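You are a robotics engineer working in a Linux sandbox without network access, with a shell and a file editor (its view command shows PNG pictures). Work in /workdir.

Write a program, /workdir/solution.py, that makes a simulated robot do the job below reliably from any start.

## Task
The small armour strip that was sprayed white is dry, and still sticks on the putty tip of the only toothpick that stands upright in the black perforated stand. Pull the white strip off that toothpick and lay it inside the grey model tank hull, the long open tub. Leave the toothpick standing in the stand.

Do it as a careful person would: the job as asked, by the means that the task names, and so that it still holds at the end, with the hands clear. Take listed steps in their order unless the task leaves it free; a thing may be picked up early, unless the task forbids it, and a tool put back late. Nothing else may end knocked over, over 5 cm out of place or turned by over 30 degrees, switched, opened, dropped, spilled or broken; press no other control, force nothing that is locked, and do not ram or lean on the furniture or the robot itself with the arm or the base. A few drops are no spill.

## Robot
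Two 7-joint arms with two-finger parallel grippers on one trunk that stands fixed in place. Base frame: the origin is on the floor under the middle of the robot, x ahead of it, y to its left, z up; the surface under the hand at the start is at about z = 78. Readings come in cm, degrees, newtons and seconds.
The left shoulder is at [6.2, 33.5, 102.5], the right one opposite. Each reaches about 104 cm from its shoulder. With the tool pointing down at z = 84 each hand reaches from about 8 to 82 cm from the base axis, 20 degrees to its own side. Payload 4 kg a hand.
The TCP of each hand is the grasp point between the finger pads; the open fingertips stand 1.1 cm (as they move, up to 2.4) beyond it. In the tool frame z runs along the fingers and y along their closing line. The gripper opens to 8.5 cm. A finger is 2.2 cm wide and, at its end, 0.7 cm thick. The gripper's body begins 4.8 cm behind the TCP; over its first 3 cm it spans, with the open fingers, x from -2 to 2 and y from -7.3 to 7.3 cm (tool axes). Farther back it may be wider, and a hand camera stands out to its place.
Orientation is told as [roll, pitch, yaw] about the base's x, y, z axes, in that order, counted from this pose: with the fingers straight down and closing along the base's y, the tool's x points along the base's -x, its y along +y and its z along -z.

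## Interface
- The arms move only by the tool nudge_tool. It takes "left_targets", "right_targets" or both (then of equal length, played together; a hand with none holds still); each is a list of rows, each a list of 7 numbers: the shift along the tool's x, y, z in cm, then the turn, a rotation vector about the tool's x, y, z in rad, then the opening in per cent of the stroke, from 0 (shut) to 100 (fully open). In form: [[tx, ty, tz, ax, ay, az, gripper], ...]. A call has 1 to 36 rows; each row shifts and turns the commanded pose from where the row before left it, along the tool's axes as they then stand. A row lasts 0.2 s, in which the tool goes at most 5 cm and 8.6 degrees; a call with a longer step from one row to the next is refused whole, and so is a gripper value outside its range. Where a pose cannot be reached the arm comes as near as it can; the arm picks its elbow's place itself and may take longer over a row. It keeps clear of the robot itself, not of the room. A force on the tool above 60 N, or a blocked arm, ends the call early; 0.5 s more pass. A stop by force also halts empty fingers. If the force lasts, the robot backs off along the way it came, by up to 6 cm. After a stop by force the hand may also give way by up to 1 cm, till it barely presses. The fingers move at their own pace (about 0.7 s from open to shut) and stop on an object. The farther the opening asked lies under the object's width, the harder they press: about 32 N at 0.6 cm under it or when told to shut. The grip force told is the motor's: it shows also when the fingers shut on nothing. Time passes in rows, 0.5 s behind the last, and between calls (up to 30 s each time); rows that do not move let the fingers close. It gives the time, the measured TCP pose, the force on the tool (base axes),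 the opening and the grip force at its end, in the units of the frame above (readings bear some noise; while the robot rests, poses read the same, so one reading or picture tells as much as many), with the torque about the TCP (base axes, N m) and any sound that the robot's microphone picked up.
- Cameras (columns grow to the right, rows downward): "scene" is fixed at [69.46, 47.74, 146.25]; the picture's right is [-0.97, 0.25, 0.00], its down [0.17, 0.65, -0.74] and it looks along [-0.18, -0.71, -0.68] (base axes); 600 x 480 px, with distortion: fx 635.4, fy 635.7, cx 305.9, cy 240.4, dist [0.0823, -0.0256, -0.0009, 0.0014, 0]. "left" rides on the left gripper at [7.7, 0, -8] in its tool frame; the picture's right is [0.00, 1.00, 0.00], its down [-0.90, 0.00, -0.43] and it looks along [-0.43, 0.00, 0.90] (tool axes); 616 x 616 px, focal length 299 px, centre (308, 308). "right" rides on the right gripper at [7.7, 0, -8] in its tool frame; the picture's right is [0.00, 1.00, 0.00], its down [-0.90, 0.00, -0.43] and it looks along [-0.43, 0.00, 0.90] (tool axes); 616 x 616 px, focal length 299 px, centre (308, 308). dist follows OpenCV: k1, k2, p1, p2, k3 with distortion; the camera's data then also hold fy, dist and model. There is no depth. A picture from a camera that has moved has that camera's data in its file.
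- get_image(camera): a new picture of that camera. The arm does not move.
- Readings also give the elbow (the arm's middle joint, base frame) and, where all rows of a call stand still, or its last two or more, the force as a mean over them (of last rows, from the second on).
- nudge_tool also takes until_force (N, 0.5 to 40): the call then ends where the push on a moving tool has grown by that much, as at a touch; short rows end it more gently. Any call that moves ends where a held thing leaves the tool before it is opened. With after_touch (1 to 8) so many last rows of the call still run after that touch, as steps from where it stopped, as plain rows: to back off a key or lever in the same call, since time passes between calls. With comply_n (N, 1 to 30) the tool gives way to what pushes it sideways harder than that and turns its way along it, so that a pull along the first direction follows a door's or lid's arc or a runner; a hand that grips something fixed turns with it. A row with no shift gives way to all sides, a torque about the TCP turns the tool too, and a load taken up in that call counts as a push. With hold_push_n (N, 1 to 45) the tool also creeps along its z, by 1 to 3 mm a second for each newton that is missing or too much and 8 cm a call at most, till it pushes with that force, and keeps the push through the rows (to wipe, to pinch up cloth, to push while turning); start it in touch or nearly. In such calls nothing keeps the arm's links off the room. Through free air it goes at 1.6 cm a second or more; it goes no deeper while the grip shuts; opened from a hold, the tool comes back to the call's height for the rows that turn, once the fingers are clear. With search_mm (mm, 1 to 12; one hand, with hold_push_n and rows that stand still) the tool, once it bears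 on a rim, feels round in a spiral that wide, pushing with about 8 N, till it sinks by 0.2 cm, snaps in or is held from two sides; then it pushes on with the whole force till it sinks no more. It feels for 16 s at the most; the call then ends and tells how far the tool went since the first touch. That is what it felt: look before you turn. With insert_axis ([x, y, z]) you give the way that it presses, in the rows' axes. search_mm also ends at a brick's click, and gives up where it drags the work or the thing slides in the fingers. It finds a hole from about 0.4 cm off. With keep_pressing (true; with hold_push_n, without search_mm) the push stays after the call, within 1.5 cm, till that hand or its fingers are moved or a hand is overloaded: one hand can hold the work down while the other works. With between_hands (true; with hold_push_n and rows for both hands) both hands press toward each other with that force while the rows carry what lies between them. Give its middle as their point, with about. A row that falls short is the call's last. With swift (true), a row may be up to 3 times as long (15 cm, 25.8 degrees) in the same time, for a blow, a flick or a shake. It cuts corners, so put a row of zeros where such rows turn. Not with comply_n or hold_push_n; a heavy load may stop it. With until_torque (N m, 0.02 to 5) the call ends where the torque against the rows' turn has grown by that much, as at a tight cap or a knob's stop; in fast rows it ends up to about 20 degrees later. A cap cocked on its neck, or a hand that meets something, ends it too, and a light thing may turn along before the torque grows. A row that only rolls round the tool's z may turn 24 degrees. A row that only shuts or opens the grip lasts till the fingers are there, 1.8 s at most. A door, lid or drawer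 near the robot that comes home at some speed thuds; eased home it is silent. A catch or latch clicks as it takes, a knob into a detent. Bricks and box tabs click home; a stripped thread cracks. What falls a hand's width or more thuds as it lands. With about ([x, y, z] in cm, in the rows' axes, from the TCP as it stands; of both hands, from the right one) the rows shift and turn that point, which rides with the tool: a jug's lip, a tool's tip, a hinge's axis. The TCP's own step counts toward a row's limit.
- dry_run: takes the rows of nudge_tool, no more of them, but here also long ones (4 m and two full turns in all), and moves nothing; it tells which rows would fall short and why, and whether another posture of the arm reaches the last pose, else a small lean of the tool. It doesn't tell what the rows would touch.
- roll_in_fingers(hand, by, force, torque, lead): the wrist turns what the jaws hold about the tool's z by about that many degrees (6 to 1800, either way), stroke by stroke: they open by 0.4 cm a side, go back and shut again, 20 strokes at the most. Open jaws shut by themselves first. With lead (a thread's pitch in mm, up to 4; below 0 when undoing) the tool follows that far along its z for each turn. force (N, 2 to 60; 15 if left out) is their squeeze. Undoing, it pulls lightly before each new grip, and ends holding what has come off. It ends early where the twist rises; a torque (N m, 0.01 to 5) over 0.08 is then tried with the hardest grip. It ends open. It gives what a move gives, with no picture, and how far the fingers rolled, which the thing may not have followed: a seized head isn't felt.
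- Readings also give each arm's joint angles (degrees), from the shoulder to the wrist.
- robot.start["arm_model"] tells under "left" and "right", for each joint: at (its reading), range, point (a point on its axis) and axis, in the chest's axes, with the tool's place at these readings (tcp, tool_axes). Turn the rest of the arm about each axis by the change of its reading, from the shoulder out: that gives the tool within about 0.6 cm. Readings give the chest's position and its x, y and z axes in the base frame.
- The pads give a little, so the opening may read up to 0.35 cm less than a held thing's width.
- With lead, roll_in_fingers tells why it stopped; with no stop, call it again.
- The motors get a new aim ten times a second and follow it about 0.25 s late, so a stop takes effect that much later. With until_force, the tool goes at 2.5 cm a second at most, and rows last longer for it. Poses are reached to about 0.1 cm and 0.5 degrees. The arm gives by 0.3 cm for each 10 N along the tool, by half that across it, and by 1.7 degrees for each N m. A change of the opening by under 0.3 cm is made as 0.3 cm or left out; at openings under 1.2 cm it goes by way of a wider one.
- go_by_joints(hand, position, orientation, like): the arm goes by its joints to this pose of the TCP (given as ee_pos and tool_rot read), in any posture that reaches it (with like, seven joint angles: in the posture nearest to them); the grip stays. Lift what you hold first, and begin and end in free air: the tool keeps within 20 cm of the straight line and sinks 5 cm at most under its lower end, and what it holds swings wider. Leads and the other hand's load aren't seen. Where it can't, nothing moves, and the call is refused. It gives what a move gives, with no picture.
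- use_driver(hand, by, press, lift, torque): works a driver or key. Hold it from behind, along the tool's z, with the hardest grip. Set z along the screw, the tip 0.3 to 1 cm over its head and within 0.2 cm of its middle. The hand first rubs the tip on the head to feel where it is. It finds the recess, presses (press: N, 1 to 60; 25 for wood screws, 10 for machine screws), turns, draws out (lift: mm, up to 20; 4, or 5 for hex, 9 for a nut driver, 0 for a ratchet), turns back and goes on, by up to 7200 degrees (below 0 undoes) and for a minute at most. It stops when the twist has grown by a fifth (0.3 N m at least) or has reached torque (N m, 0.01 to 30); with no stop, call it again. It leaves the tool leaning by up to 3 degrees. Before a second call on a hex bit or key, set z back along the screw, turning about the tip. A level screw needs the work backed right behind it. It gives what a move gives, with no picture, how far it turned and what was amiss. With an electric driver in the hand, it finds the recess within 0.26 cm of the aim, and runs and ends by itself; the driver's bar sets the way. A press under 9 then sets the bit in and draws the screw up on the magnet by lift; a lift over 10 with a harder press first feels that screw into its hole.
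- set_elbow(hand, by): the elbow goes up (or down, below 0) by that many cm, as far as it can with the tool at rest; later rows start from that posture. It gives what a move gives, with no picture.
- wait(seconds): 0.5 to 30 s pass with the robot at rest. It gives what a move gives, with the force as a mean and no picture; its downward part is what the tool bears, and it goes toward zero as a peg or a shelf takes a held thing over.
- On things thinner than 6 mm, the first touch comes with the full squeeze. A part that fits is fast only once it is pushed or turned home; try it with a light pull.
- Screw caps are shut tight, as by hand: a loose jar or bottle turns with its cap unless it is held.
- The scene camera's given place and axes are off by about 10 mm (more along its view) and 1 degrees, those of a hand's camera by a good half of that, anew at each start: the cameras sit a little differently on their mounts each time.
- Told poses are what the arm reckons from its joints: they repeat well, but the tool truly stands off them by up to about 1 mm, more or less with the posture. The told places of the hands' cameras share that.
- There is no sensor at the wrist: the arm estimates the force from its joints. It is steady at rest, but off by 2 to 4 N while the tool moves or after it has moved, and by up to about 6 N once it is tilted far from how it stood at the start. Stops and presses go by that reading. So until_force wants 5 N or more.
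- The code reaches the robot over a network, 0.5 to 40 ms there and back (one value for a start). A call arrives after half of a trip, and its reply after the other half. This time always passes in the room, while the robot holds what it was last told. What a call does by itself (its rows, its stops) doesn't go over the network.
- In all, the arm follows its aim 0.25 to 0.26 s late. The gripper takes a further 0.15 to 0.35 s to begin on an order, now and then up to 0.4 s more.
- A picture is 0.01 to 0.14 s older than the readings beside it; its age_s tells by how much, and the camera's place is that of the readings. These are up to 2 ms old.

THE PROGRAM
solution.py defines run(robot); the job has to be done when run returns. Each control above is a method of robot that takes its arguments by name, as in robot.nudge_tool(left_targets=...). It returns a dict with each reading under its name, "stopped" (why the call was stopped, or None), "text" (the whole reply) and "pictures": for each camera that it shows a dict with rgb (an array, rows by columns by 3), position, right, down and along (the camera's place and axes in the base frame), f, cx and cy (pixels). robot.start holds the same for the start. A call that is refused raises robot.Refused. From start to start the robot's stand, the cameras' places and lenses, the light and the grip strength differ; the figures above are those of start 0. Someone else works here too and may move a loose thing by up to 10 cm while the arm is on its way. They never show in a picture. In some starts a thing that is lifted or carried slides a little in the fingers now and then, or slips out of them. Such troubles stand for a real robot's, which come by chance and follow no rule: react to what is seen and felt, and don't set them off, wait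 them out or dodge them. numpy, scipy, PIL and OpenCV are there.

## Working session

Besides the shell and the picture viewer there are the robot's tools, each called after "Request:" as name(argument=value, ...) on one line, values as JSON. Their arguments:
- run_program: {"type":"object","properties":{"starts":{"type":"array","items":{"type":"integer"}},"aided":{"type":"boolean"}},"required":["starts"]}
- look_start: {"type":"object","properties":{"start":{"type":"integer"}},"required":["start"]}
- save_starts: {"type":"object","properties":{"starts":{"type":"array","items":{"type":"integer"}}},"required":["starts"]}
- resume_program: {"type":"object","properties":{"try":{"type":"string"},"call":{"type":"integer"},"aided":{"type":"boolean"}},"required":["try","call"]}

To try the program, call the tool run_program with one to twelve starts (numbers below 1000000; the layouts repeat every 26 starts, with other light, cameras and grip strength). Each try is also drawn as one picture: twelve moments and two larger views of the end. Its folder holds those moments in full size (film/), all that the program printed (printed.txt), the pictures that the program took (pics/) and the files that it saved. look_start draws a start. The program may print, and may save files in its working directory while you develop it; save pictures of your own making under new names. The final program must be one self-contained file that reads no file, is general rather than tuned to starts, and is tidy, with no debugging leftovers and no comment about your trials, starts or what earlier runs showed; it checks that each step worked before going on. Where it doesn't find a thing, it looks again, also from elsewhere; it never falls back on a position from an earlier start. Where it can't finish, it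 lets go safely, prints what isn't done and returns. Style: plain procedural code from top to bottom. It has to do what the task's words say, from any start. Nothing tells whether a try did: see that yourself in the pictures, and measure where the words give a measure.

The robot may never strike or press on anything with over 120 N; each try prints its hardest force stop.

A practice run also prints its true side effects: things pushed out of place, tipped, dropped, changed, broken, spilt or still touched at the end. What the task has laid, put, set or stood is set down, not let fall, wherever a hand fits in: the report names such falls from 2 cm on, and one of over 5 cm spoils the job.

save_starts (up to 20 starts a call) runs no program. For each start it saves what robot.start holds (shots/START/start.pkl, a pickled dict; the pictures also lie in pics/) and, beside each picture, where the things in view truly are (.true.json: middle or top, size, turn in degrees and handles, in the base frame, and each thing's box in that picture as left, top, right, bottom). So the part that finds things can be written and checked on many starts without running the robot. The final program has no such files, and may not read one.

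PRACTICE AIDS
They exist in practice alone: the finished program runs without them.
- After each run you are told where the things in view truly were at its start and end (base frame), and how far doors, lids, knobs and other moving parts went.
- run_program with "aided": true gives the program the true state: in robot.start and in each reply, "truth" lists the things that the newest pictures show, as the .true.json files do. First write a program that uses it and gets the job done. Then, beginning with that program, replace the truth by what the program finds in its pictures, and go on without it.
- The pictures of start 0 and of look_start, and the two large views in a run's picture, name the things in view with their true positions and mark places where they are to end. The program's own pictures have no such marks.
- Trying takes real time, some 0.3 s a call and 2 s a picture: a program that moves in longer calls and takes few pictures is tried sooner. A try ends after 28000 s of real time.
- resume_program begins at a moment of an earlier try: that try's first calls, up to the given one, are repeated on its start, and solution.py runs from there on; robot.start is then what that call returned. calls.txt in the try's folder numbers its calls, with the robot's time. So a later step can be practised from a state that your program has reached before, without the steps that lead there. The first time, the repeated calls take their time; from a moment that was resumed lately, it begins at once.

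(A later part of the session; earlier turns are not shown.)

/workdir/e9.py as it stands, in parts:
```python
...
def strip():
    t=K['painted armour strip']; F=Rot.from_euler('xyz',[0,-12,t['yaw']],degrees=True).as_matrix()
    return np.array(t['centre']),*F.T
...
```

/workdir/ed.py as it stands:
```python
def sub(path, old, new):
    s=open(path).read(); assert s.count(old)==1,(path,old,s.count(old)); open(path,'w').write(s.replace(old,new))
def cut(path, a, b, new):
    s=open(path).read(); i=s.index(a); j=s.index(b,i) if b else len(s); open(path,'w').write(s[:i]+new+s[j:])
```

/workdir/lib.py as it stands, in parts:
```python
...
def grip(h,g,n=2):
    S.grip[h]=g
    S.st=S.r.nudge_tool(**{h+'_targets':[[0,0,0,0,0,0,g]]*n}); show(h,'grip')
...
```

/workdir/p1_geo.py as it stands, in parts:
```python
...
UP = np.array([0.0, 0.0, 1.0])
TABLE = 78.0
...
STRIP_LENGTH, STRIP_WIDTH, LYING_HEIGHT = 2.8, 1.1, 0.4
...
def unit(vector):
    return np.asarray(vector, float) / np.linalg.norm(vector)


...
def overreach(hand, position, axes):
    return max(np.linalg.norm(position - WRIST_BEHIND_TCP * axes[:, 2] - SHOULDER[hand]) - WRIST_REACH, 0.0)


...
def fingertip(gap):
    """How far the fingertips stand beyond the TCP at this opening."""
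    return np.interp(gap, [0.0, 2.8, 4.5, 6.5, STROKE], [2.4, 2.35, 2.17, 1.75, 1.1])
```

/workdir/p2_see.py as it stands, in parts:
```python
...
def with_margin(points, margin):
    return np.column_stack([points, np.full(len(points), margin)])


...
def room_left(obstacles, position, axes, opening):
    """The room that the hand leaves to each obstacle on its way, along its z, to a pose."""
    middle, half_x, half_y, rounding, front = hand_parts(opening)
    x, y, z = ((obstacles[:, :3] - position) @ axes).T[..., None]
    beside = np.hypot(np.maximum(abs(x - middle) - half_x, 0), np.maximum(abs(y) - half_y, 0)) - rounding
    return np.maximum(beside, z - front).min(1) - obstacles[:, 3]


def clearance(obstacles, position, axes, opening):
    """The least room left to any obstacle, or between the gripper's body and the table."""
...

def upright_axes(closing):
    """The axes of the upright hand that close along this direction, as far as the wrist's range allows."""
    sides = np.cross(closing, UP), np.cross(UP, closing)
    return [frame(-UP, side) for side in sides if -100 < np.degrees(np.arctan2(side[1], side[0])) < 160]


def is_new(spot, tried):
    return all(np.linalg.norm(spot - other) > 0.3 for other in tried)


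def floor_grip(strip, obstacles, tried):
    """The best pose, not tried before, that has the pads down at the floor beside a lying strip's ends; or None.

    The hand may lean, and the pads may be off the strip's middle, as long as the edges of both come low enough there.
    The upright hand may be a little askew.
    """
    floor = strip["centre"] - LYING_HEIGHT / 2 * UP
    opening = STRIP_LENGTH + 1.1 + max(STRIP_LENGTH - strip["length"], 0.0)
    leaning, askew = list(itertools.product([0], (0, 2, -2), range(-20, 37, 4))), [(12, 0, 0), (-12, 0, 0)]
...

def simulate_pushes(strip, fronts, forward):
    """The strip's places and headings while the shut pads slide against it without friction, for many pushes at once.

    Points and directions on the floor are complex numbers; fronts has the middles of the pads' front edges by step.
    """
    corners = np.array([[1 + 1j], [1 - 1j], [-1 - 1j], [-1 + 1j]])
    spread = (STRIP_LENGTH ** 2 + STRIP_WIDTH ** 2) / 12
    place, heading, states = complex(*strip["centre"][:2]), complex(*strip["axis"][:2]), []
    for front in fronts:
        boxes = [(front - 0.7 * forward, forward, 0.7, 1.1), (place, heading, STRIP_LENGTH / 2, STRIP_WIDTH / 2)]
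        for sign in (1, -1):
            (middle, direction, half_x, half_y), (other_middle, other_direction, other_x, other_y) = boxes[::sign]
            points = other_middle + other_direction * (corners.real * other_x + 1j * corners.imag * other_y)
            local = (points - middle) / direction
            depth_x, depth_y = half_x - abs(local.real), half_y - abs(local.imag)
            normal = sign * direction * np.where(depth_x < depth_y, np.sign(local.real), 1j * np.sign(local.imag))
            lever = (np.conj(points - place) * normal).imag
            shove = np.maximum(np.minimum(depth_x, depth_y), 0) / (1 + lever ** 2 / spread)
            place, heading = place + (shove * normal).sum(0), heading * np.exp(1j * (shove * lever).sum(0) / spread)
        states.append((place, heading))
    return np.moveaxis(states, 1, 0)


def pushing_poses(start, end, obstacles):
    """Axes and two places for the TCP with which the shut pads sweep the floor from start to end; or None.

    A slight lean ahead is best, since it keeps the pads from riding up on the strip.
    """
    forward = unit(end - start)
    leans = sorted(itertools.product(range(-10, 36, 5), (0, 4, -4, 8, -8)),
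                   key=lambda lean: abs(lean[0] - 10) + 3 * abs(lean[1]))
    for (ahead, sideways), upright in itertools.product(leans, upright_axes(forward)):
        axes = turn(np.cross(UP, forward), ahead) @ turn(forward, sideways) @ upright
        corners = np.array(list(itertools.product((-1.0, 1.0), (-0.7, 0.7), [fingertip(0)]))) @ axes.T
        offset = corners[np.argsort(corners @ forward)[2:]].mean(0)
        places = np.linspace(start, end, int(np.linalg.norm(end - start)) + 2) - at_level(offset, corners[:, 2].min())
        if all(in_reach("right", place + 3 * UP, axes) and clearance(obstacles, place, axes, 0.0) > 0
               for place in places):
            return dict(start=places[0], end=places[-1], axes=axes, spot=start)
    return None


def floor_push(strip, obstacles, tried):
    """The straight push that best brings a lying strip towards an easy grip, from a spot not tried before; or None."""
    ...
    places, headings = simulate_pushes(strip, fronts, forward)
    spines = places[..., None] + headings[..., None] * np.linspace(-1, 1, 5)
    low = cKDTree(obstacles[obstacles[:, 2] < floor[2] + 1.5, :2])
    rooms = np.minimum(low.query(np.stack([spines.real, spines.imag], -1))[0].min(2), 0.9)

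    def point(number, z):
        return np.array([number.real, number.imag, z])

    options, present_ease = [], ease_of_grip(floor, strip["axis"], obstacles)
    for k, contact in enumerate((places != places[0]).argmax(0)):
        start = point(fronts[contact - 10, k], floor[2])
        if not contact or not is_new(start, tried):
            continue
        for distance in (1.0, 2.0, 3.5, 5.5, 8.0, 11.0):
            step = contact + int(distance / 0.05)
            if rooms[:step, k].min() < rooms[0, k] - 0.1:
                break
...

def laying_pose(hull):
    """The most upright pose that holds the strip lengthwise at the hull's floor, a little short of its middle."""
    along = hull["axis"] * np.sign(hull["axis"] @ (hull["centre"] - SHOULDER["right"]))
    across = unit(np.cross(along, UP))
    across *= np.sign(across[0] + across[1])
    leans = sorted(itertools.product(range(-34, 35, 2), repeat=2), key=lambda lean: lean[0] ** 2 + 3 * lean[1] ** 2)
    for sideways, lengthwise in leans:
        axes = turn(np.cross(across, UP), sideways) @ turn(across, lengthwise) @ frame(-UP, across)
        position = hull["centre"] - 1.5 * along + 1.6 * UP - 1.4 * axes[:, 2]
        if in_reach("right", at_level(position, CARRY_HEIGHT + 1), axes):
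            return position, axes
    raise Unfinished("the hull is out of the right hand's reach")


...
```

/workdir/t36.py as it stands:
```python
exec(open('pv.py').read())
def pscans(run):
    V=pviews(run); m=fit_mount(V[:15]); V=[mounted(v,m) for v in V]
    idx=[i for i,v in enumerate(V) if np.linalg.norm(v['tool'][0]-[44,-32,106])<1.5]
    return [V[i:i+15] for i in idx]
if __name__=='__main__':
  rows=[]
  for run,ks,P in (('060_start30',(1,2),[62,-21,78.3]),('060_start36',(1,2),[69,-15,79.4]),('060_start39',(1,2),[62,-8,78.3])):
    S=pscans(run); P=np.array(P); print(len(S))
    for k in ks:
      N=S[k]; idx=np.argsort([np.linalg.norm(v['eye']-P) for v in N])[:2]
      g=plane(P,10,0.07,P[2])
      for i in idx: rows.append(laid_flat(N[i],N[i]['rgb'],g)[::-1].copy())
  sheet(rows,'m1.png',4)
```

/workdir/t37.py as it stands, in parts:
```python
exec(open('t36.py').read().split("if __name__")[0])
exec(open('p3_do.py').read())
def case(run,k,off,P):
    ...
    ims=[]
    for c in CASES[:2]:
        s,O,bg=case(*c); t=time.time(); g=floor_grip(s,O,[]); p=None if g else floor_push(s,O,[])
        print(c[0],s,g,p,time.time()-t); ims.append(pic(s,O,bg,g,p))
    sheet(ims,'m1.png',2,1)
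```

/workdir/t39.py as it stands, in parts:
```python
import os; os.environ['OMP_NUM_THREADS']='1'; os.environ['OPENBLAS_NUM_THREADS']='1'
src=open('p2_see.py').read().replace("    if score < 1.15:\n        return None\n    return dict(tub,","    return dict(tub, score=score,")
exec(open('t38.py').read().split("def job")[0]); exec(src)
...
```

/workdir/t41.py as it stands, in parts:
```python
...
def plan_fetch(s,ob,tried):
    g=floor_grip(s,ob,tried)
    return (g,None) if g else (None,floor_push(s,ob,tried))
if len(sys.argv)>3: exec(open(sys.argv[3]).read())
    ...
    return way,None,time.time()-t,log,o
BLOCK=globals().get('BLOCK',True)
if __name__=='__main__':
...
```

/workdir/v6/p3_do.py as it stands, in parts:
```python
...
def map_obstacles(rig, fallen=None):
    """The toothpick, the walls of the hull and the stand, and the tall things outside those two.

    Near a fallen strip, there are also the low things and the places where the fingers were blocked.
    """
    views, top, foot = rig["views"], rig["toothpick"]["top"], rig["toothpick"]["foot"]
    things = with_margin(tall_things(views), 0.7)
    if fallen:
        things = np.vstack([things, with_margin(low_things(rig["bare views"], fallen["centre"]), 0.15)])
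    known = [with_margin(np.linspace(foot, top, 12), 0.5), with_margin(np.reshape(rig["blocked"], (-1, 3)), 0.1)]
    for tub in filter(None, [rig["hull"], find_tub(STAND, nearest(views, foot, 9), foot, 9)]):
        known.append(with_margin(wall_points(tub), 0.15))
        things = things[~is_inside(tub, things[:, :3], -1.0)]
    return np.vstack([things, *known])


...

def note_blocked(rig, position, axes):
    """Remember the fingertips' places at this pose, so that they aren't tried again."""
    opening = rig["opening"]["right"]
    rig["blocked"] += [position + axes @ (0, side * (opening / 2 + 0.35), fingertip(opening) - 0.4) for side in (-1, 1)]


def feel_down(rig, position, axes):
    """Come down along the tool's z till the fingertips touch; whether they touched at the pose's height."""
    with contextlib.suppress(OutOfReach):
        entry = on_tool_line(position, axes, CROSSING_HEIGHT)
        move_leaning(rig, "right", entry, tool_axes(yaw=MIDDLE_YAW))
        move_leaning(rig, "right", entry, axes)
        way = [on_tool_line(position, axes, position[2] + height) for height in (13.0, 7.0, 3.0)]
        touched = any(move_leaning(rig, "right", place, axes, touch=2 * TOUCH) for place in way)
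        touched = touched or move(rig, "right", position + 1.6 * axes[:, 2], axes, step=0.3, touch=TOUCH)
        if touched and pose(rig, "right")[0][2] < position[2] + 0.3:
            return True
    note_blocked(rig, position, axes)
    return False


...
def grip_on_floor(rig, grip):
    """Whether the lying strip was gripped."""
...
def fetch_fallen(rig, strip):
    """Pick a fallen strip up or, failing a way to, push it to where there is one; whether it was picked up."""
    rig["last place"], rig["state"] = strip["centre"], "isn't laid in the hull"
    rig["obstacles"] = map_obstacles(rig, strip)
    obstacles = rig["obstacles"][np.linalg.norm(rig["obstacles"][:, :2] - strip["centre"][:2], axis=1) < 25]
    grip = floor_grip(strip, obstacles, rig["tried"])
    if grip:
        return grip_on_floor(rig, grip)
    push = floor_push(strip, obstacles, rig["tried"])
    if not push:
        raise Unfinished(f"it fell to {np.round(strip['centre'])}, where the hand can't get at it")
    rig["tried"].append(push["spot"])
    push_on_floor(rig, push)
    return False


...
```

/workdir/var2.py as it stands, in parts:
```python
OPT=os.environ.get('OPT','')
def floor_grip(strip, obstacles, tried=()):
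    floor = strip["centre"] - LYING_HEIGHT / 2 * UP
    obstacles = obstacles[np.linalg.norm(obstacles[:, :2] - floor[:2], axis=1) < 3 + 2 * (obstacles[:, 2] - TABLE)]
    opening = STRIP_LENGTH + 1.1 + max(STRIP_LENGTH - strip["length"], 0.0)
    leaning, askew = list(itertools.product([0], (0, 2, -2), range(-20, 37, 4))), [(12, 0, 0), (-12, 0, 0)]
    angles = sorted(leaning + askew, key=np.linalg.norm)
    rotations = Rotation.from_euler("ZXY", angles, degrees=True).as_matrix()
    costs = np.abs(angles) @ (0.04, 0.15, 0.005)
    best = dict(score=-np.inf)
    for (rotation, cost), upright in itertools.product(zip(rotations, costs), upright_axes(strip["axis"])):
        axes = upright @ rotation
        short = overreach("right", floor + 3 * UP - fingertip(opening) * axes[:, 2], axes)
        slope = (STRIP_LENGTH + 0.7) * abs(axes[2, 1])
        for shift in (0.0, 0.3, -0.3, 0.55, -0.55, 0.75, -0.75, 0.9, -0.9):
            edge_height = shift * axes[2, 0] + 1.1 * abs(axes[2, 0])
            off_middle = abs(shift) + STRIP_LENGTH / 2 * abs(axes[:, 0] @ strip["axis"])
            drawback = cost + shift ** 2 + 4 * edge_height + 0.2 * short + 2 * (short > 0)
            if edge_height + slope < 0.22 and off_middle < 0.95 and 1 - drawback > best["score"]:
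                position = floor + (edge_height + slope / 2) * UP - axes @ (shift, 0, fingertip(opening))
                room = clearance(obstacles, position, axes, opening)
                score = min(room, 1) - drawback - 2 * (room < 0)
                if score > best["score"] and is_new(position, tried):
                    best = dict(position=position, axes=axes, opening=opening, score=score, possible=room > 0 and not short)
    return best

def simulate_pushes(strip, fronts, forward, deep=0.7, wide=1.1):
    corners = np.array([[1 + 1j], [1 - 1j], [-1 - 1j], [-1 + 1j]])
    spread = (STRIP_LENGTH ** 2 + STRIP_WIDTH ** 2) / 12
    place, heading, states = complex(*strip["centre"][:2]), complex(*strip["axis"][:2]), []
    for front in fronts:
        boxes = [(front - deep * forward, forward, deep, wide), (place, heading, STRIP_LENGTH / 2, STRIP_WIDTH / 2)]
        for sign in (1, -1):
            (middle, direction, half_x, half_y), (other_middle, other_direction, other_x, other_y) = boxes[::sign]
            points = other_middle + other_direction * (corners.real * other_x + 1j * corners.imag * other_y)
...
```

```bash
cd /workdir && python3 - <<'EOF'
from ed import *
cut('p2_see.py','def floor_grip(','def simulate_pushes','''def floor_grip(strip, obstacles, tried=()):
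    """The best pose, not tried before, that has the pads down at the floor beside a lying strip's ends.

    The hand may lean, and the pads may be off the strip's middle, as long as the edges of both come low enough there.
    The upright hand may be a little askew. The score is 1 at best, and far less where the pose isn't possible.
    """
    floor = strip["centre"] - LYING_HEIGHT / 2 * UP
    obstacles = within_touch(obstacles, floor, 5.0)
    opening = STRIP_LENGTH + 1.1 + max(STRIP_LENGTH - strip["length"], 0.0)
    leaning, askew = list(itertools.product([0], (0, 2, -2), range(-20, 37, 4))), [(12, 0, 0), (-12, 0, 0)]
    angles = sorted(leaning + askew, key=np.linalg.norm)
    rotations = Rotation.from_euler("ZXY", angles, degrees=True).as_matrix()
    costs = np.abs(angles) @ (0.04, 0.15, 0.005)
    best = dict(score=-np.inf, possible=False)
    for (rotation, cost), upright in itertools.product(zip(rotations, costs), upright_axes(strip["axis"])):
        axes = upright @ rotation
        too_far = overreach("right", floor + 3 * UP - fingertip(opening) * axes[:, 2], axes)
        slope = (STRIP_LENGTH + 0.7) * abs(axes[2, 1])
        for shift in (0.0, 0.3, -0.3, 0.55, -0.55, 0.75, -0.75, 0.9, -0.9):
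            edge_height = shift * axes[2, 0] + 1.1 * abs(axes[2, 0])
            off_middle = abs(shift) + STRIP_LENGTH / 2 * abs(axes[:, 0] @ strip["axis"])
            drawback = cost + shift ** 2 + 4 * edge_height + 0.2 * too_far + 3 * (too_far > 0)
            if edge_height + slope < 0.22 and off_middle < 0.95 and 1 - drawback > best["score"]:
                position = floor + (edge_height + slope / 2) * UP - axes @ (shift, 0, fingertip(opening))
                room = clearance(obstacles, position, axes, opening)
                score = min(room, 1) - drawback - 3 * (room < 0)
                if score > best["score"] and is_new(position, tried):
                    best = dict(position=position, axes=axes, opening=opening, score=score,
                                possible=room > 0 and not too_far)
    return best


''')
sub('p2_see.py','def upright_axes(closing):','''def within_touch(obstacles, point, radius):
    """The obstacles that matter while the fingertips are within radius of a point: low ones only meet those."""
    limits = radius + np.where(obstacles[:, 2] < TABLE + 1.8, 0, 20)
    return obstacles[np.linalg.norm(obstacles[:, :2] - point[:2], axis=1) < limits]


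def upright_axes(closing):''')
sub('p2_see.py','''    forward = unit(end - start)
    leans''','''    forward, length = unit(end - start), np.linalg.norm(end - start)
    obstacles = within_touch(obstacles, start, length + 3)
    leans''')
sub('p2_see.py','np.linspace(start, end, int(np.linalg.norm(end - start)) + 2)','np.linspace(start, end, int(length) + 2)')
sub('p2_see.py','''            return dict(start=places[0], end=places[-1], axes=axes, spot=start)''','''            room = clearance(obstacles, places[0], axes, 0.0)
            return dict(start=places[0], end=places[-1], axes=axes, spot=start, room=room)''')
cut('p2_see.py','    options, present_ease = []','def laying_pose','''    best, least_score = None, floor_grip(strip, obstacles, tried)["score"]
    for k, contact in enumerate((places != places[0]).argmax(0)):
        start = point(fronts[contact - 10, k], floor[2])
        if not contact or not is_new(start, tried):
            continue
        for distance in (0.7, 1.3, 2.0, 3.5, 5.5, 8.0, 11.0):
            step = contact + int(distance / 0.05)
            push = pushing_poses(start, point(fronts[step, k], floor[2]), obstacles)
            if not push or rooms[:step, k].min() < rooms[0, k] - 0.1:
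                break
            pushed = dict(strip, centre=point(places[step, k], strip["centre"][2]), axis=point(headings[step, k], 0.0))
            drawback = 0.02 * distance + 0.05 * abs(offsets[k]) + max(0.4 - push["room"], 0)
            score = floor_grip(pushed, obstacles)["score"] - drawback
            if score > least_score:
                best, least_score = push, score
            if places[step, k] == places[-1, k]:
                break
    return best


''')
cut('p3_do.py','def note_blocked','def feel_down','''def note_blocked(rig, position, axes):
    """From now on, keep farther from the obstacle next to this pose or, if none is known, from its fingertips."""
    opening = rig["opening"]["right"]
    rooms = room_left(rig["obstacles"], position, axes, opening)
    if rooms.min() < 0.6:
        rig["blocked"].append(rig["obstacles"][rooms.argmin()] + (0, 0, 0, max(rooms.min(), 0) + 0.15))
    else:
        tips = [position + axes @ (0, side * (opening / 2 + 0.35), fingertip(opening) - 0.4) for side in (-1, 1)]
        rig["blocked"].extend(with_margin(tips, 0.1))


''')
sub('p3_do.py','with_margin(np.reshape(rig["blocked"], (-1, 3)), 0.1)]','*rig["blocked"]]')
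cut('p3_do.py','    obstacles = rig["obstacles"][np.linalg.norm','    if not push:','''    grip = floor_grip(strip, rig["obstacles"], rig["tried"])
    if grip["possible"]:
        return grip_on_floor(rig, grip)
    push = floor_push(strip, rig["obstacles"], rig["tried"])
''')
sub('t41.py',"return (g,None) if g else","return (g,None) if g['possible'] else")
sub('t41.py',"globals().get('BLOCK',True)","False")
EOF
(time python3 t41.py a 150) > /tmp/o1.txt 2>&1; cat /tmp/o1.txt
```

```text
[('G', 78), ('pG', 50), ('ppG', 5), ('pbpbpbbpbG', 1), ('bG', 1)]
stuck [(11, ''), (24, 'p'), (26, ''), (34, ''), (51, ''), (71, ''), (72, 'p'), (75, ''), (100, 'p'), (108, ''), (112, 'p'), (115, ''), (116, ''), (136, ''), (148, '')] 15 t [ 0.05 12.29 44.29]

real	5m27.422s
user	10m15.566s
sys	0m0.565s
```

```bash
cd /workdir && rm /tmp/c_060_start39* && sed -i 's/g=floor_grip(s,O,\[\]); p=/g=floor_grip(s,O,[]); sc=g["score"]; g=g if g["possible"] else None; p=/; s/CASES\[:2\]/CASES/; s/print(c\[0\],s,g,p,time.time()-t)/print(c[0],s["centre"],round(sc,2),g and g["axes"][2],p and (p["axes"][2],p["room"]),round(time.time()-t))/; s/sheet(ims,.m1.png.,2,1)/sheet([i[100:500,100:500] for i in ims],"m1.png",3,1)/' t37.py && python3 t37.py
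```

```text
065_start50 [71.83 -6.5  78.2 ] -3.45 None (array([-0.  ,  0.17, -0.98]), np.float64(0.478825269562851)) 4
065_start50 [70.06 -6.49 78.2 ] -3.15 None (array([ 0.,  0., -1.]), np.float64(0.3557983898905904)) 6
060_start30 [ 64.24 -23.05  78.2 ] -3.15 None (array([ 0.12,  0.5 , -0.86]), np.float64(0.3221667622939901)) 21
060_start30 [ 62.57 -20.89  78.2 ] -3.15 None (array([ 0.  , -0.09, -1.  ]), np.float64(0.27130635066511555)) 14
060_start36 [ 68.86 -14.53  79.4 ] -3.15 None (array([ 0.,  0., -1.]), np.float64(0.08482326533388779)) 26
060_start39 [61.6  -7.42 78.2 ] -4.32 None (array([-0.11, -0.57, -0.81]), np.float64(0.24081530623810143)) 4
```

View /workdir/m1.png

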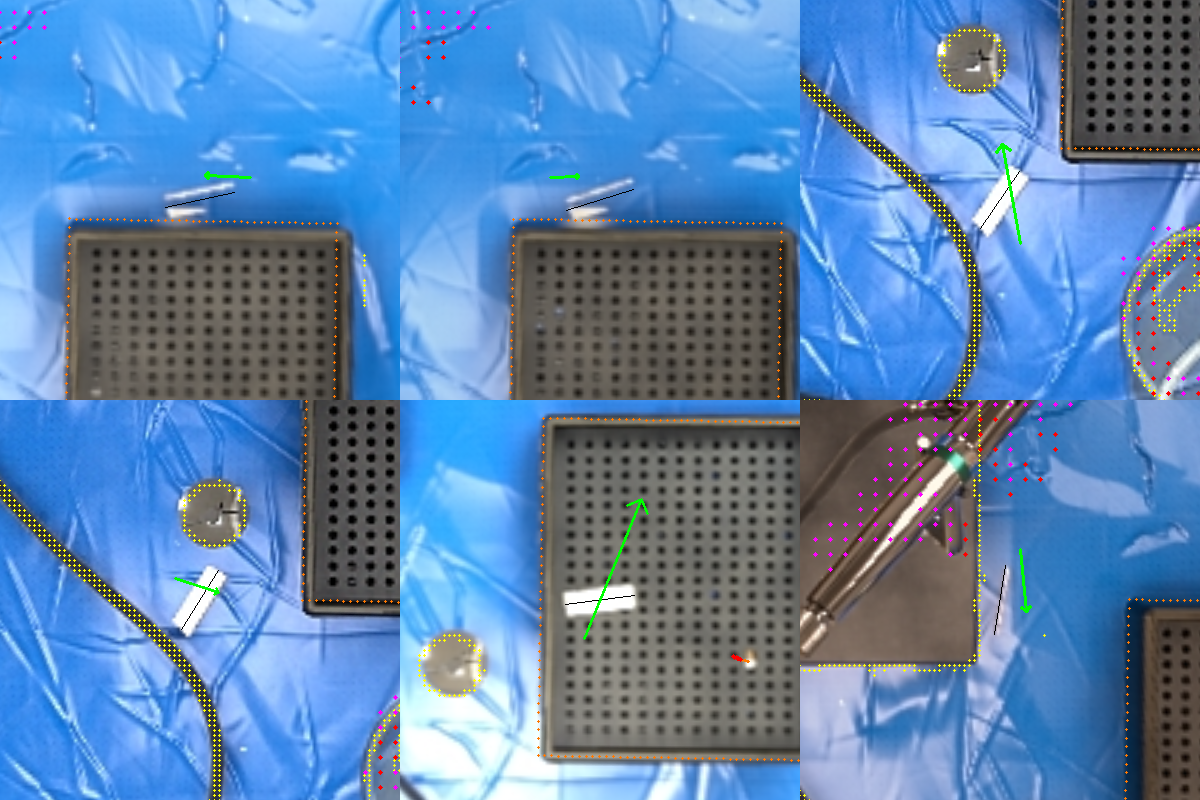

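```bash
cd /workdir && ls && wc -l p1_geo.py p2_see.py p3_do.py dev.py drop.py drop2.py && cat mk.sh && cat p1_geo.py
```

```text
cal.pkl
cal.py
cams.py
dbg.py
dev.py
drop.py
drop2.py
e1.py
e2.py
e3.py
e4.py
e5.py
e6.py
e7.py
e8.py
e9.py
ed.py
exp_deep.py
exp_drag.py
exp_grip.py
exp_tray.py
exp_wide.py
good_v1.py
good_v2.py
kin.py
lib.py
lint.py
logv.py
m1.png
m2.png
m3.png
m4.png
mk.sh
mont.py
off.py
p1_geo.py
p2_see.py
p3_do.py
pics
pv.py
runs
shots
solution.py
start0
summ.py
summ2.py
t1.py
t10.py
t11.py
t12.py
t13.py
t14.py
t15.py
t16.py
t17.py
t18.py
t19.py
t2.py
t20.py
t21.py
t22.py
t23.py
t24.py
t25.py
t26.py
t27.py
t28.py
t29.py
t3.py
t30.py
t31.py
t32.py
t33.py
t34.py
t35.py
t36.py
t37.py
t38.py
t39.py
t4.py
t40.py
t41.py
t42.py
t5.py
t6.py
t7.py
t8.py
t9.py
v2
v3
v4
v5
v6
var1.py
var2.py
views.pkl
vox.py
x1.py
x2.py
x3.py
x4.py
x5.py
x6.py
zoom.py
  121 p1_geo.py
  666 p2_see.py
  523 p3_do.py
   65 dev.py
   10 drop.py
   13 drop2.py
 1398 total
cat p1_geo.py p2_see.py p3_do.py dev.py > solution.py
if [ -n "$1" ]; then echo "DROPS=$1" >> solution.py; cat drop.py >> solution.py; fi
python3 -m pyflakes solution.py 2>/dev/null | grep -v redefinition; python3 -c "import solution"
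"""Pull the white armour strip off its toothpick and lay it inside the model tank hull.

1. Both hand cameras are calibrated on their own finger pads while they scan the table.
2. The right hand takes the strip by its ends, and the left hand pinches the toothpick to keep it in the stand.
3. The right hand pulls the strip off, carries it low round the tall things and sets it down in the hull by touch.
4. A strip that slips is looked for and picked up again, after a push if the fingers have no room where it lies.
"""
import contextlib
import itertools
import warnings

import cv2
import numpy as np
from scipy.ndimage import label, map_coordinates
from scipy.optimize import least_squares
from scipy.spatial import cKDTree
from scipy.spatial.transform import Rotation

# Lengths are in cm and angles in degrees, in the base frame unless said otherwise.
UP = np.array([0.0, 0.0, 1.0])
TABLE = 78.0
TABLE_MIDDLE = np.array([60.0, -10.0, TABLE])
SHOULDER = {"left": np.array([6.2, 33.5, 102.5]), "right": np.array([6.2, -33.5, 102.5])}
# Joint angles with the elbow out and the wrist free to roll the way that each hand needs.
POSTURE = {"left": [5, 25, -35, 80, 15, 85, 145], "right": [-35, 25, -75, 85, 25, 85, 145]}
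WRIST_BEHIND_TCP = 31.0
WRIST_REACH = 71.0
STROKE = 8.5

STRIP_LENGTH, STRIP_WIDTH, LYING_HEIGHT = 2.8, 1.1, 0.4
# The two open tubs: outer size, and the least brightness of their colourless material in a picture.
HULL = dict(length=17.2, width=5.4, height=3.0, brightness=40)
STAND = dict(length=13.7, width=10.9, height=2.3, brightness=-10)
PLATE = TABLE + 1.6  # the stand's perforated plate

# The TCP's height for looking round, for crossing over tall things and for carrying the strip.
LOOKOUT_HEIGHT, CROSSING_HEIGHT, CARRY_HEIGHT = 106.0, 102.0, 84.9
# Places (x, y) from which each hand scans its side of the table, and its yaw there.
LOOKOUTS = {"left": [(53, 16), (50, 24), (54, 8), (44, 14), (54, 32)],
            "right": [(x, y) for column, x in enumerate((44, 56, 68))
                      for y in (-32, -20.5, -9, 2.5, 14)[::(-1) ** column]]}
LOOKOUT_YAW = {"left": 0, "right": -90}
LEFT_REST = (34, 42)
MIDDLE_YAW = -150  # from which the right wrist can roll the short way to any yaw that is used

GRIP_DEPTH = 1.2                     # how far beyond the TCP the strip is held: well inside the pads
PINCH_DEPTH, PINCH_BELOW = 1.9, 3.2  # the same for the toothpick, and how far under the strip it is pinched
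SQUEEZED = STRIP_LENGTH - 0.33       # the opening asked for to hold the strip by its ends
PINCH_OPEN = 2.0
TOUCH = 6.0                          # N
ATTEMPTS = 24

# Edges of an open finger pad in the tool frame, y counted from the pad's inner face:
# start, end, a direction towards the brighter side, number of sample points.
PAD_EDGES = [
    ((1.1, 0.175, -2.43), (1.1, 0.175, 0.6), (0, 1, 0), 12),
    ((1.1, 0.69, -2.43), (1.1, 0.69, -0.5), (0, -1, 0), 8),
    ((1.1, 0.3, -2.63), (1.1, 0.57, -2.63), (0, 0, 1), 5),
    ((1.1, 0.03, 0.8), (1.1, 0.14, 0.8), (0, 0, 1), 3),
    ((0.7, 0.01, 1.09), (-0.8, 0.01, 1.09), (0, 0, 1), 10),
    ((-1.07, 0.01, 0.3), (-1.07, 0.01, -1.6), (-1, 0, 0), 8),
]


class Unfinished(Exception):
    """Raised with the reason why the job cannot go on."""


class OutOfReach(Unfinished):
    """Raised when a hand falls short of a pose."""


class Slipped(Unfinished):
    """Raised when the strip has left the fingers."""


# ---------------------------------------------------------------- geometry

def unit(vector):
    return np.asarray(vector, float) / np.linalg.norm(vector)


def at_level(point, z):
    return np.append(point[:2], z)


def turn(axis, degrees):
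    return Rotation.from_rotvec(unit(axis) * np.radians(degrees)).as_matrix()


def tool_axes(roll=0.0, pitch=0.0, yaw=0.0):
    """The tool's axes, as columns, for an orientation as the robot tells it."""
    return Rotation.from_euler("xyz", [roll, pitch, yaw], degrees=True).as_matrix() @ np.diag([-1.0, 1.0, -1.0])


def frame(z, x):
    """Axes with this z, and with an x as near to the given one as can be."""
    z = unit(z)
    x = unit(x - z * (x @ z))
    return np.column_stack([x, np.cross(z, x), z])


def overreach(hand, position, axes):
    return max(np.linalg.norm(position - WRIST_BEHIND_TCP * axes[:, 2] - SHOULDER[hand]) - WRIST_REACH, 0.0)


def in_reach(hand, position, axes):
    return overreach(hand, position, axes) == 0


def leaned(hand, position, axes):
    """The axes, leaned towards the shoulder just as far as the reach demands."""
    hinge = np.cross(UP, SHOULDER[hand] - position)
    options = Rotation.from_rotvec(np.outer(np.radians(range(0, 60, 2)), unit(hinge))).as_matrix() @ axes
    return next((option for option in options if in_reach(hand, position, option)), options[-1])


def fingertip(gap):
    """How far the fingertips stand beyond the TCP at this opening."""
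    return np.interp(gap, [0.0, 2.8, 4.5, 6.5, STROKE], [2.4, 2.35, 2.17, 1.75, 1.1])
```

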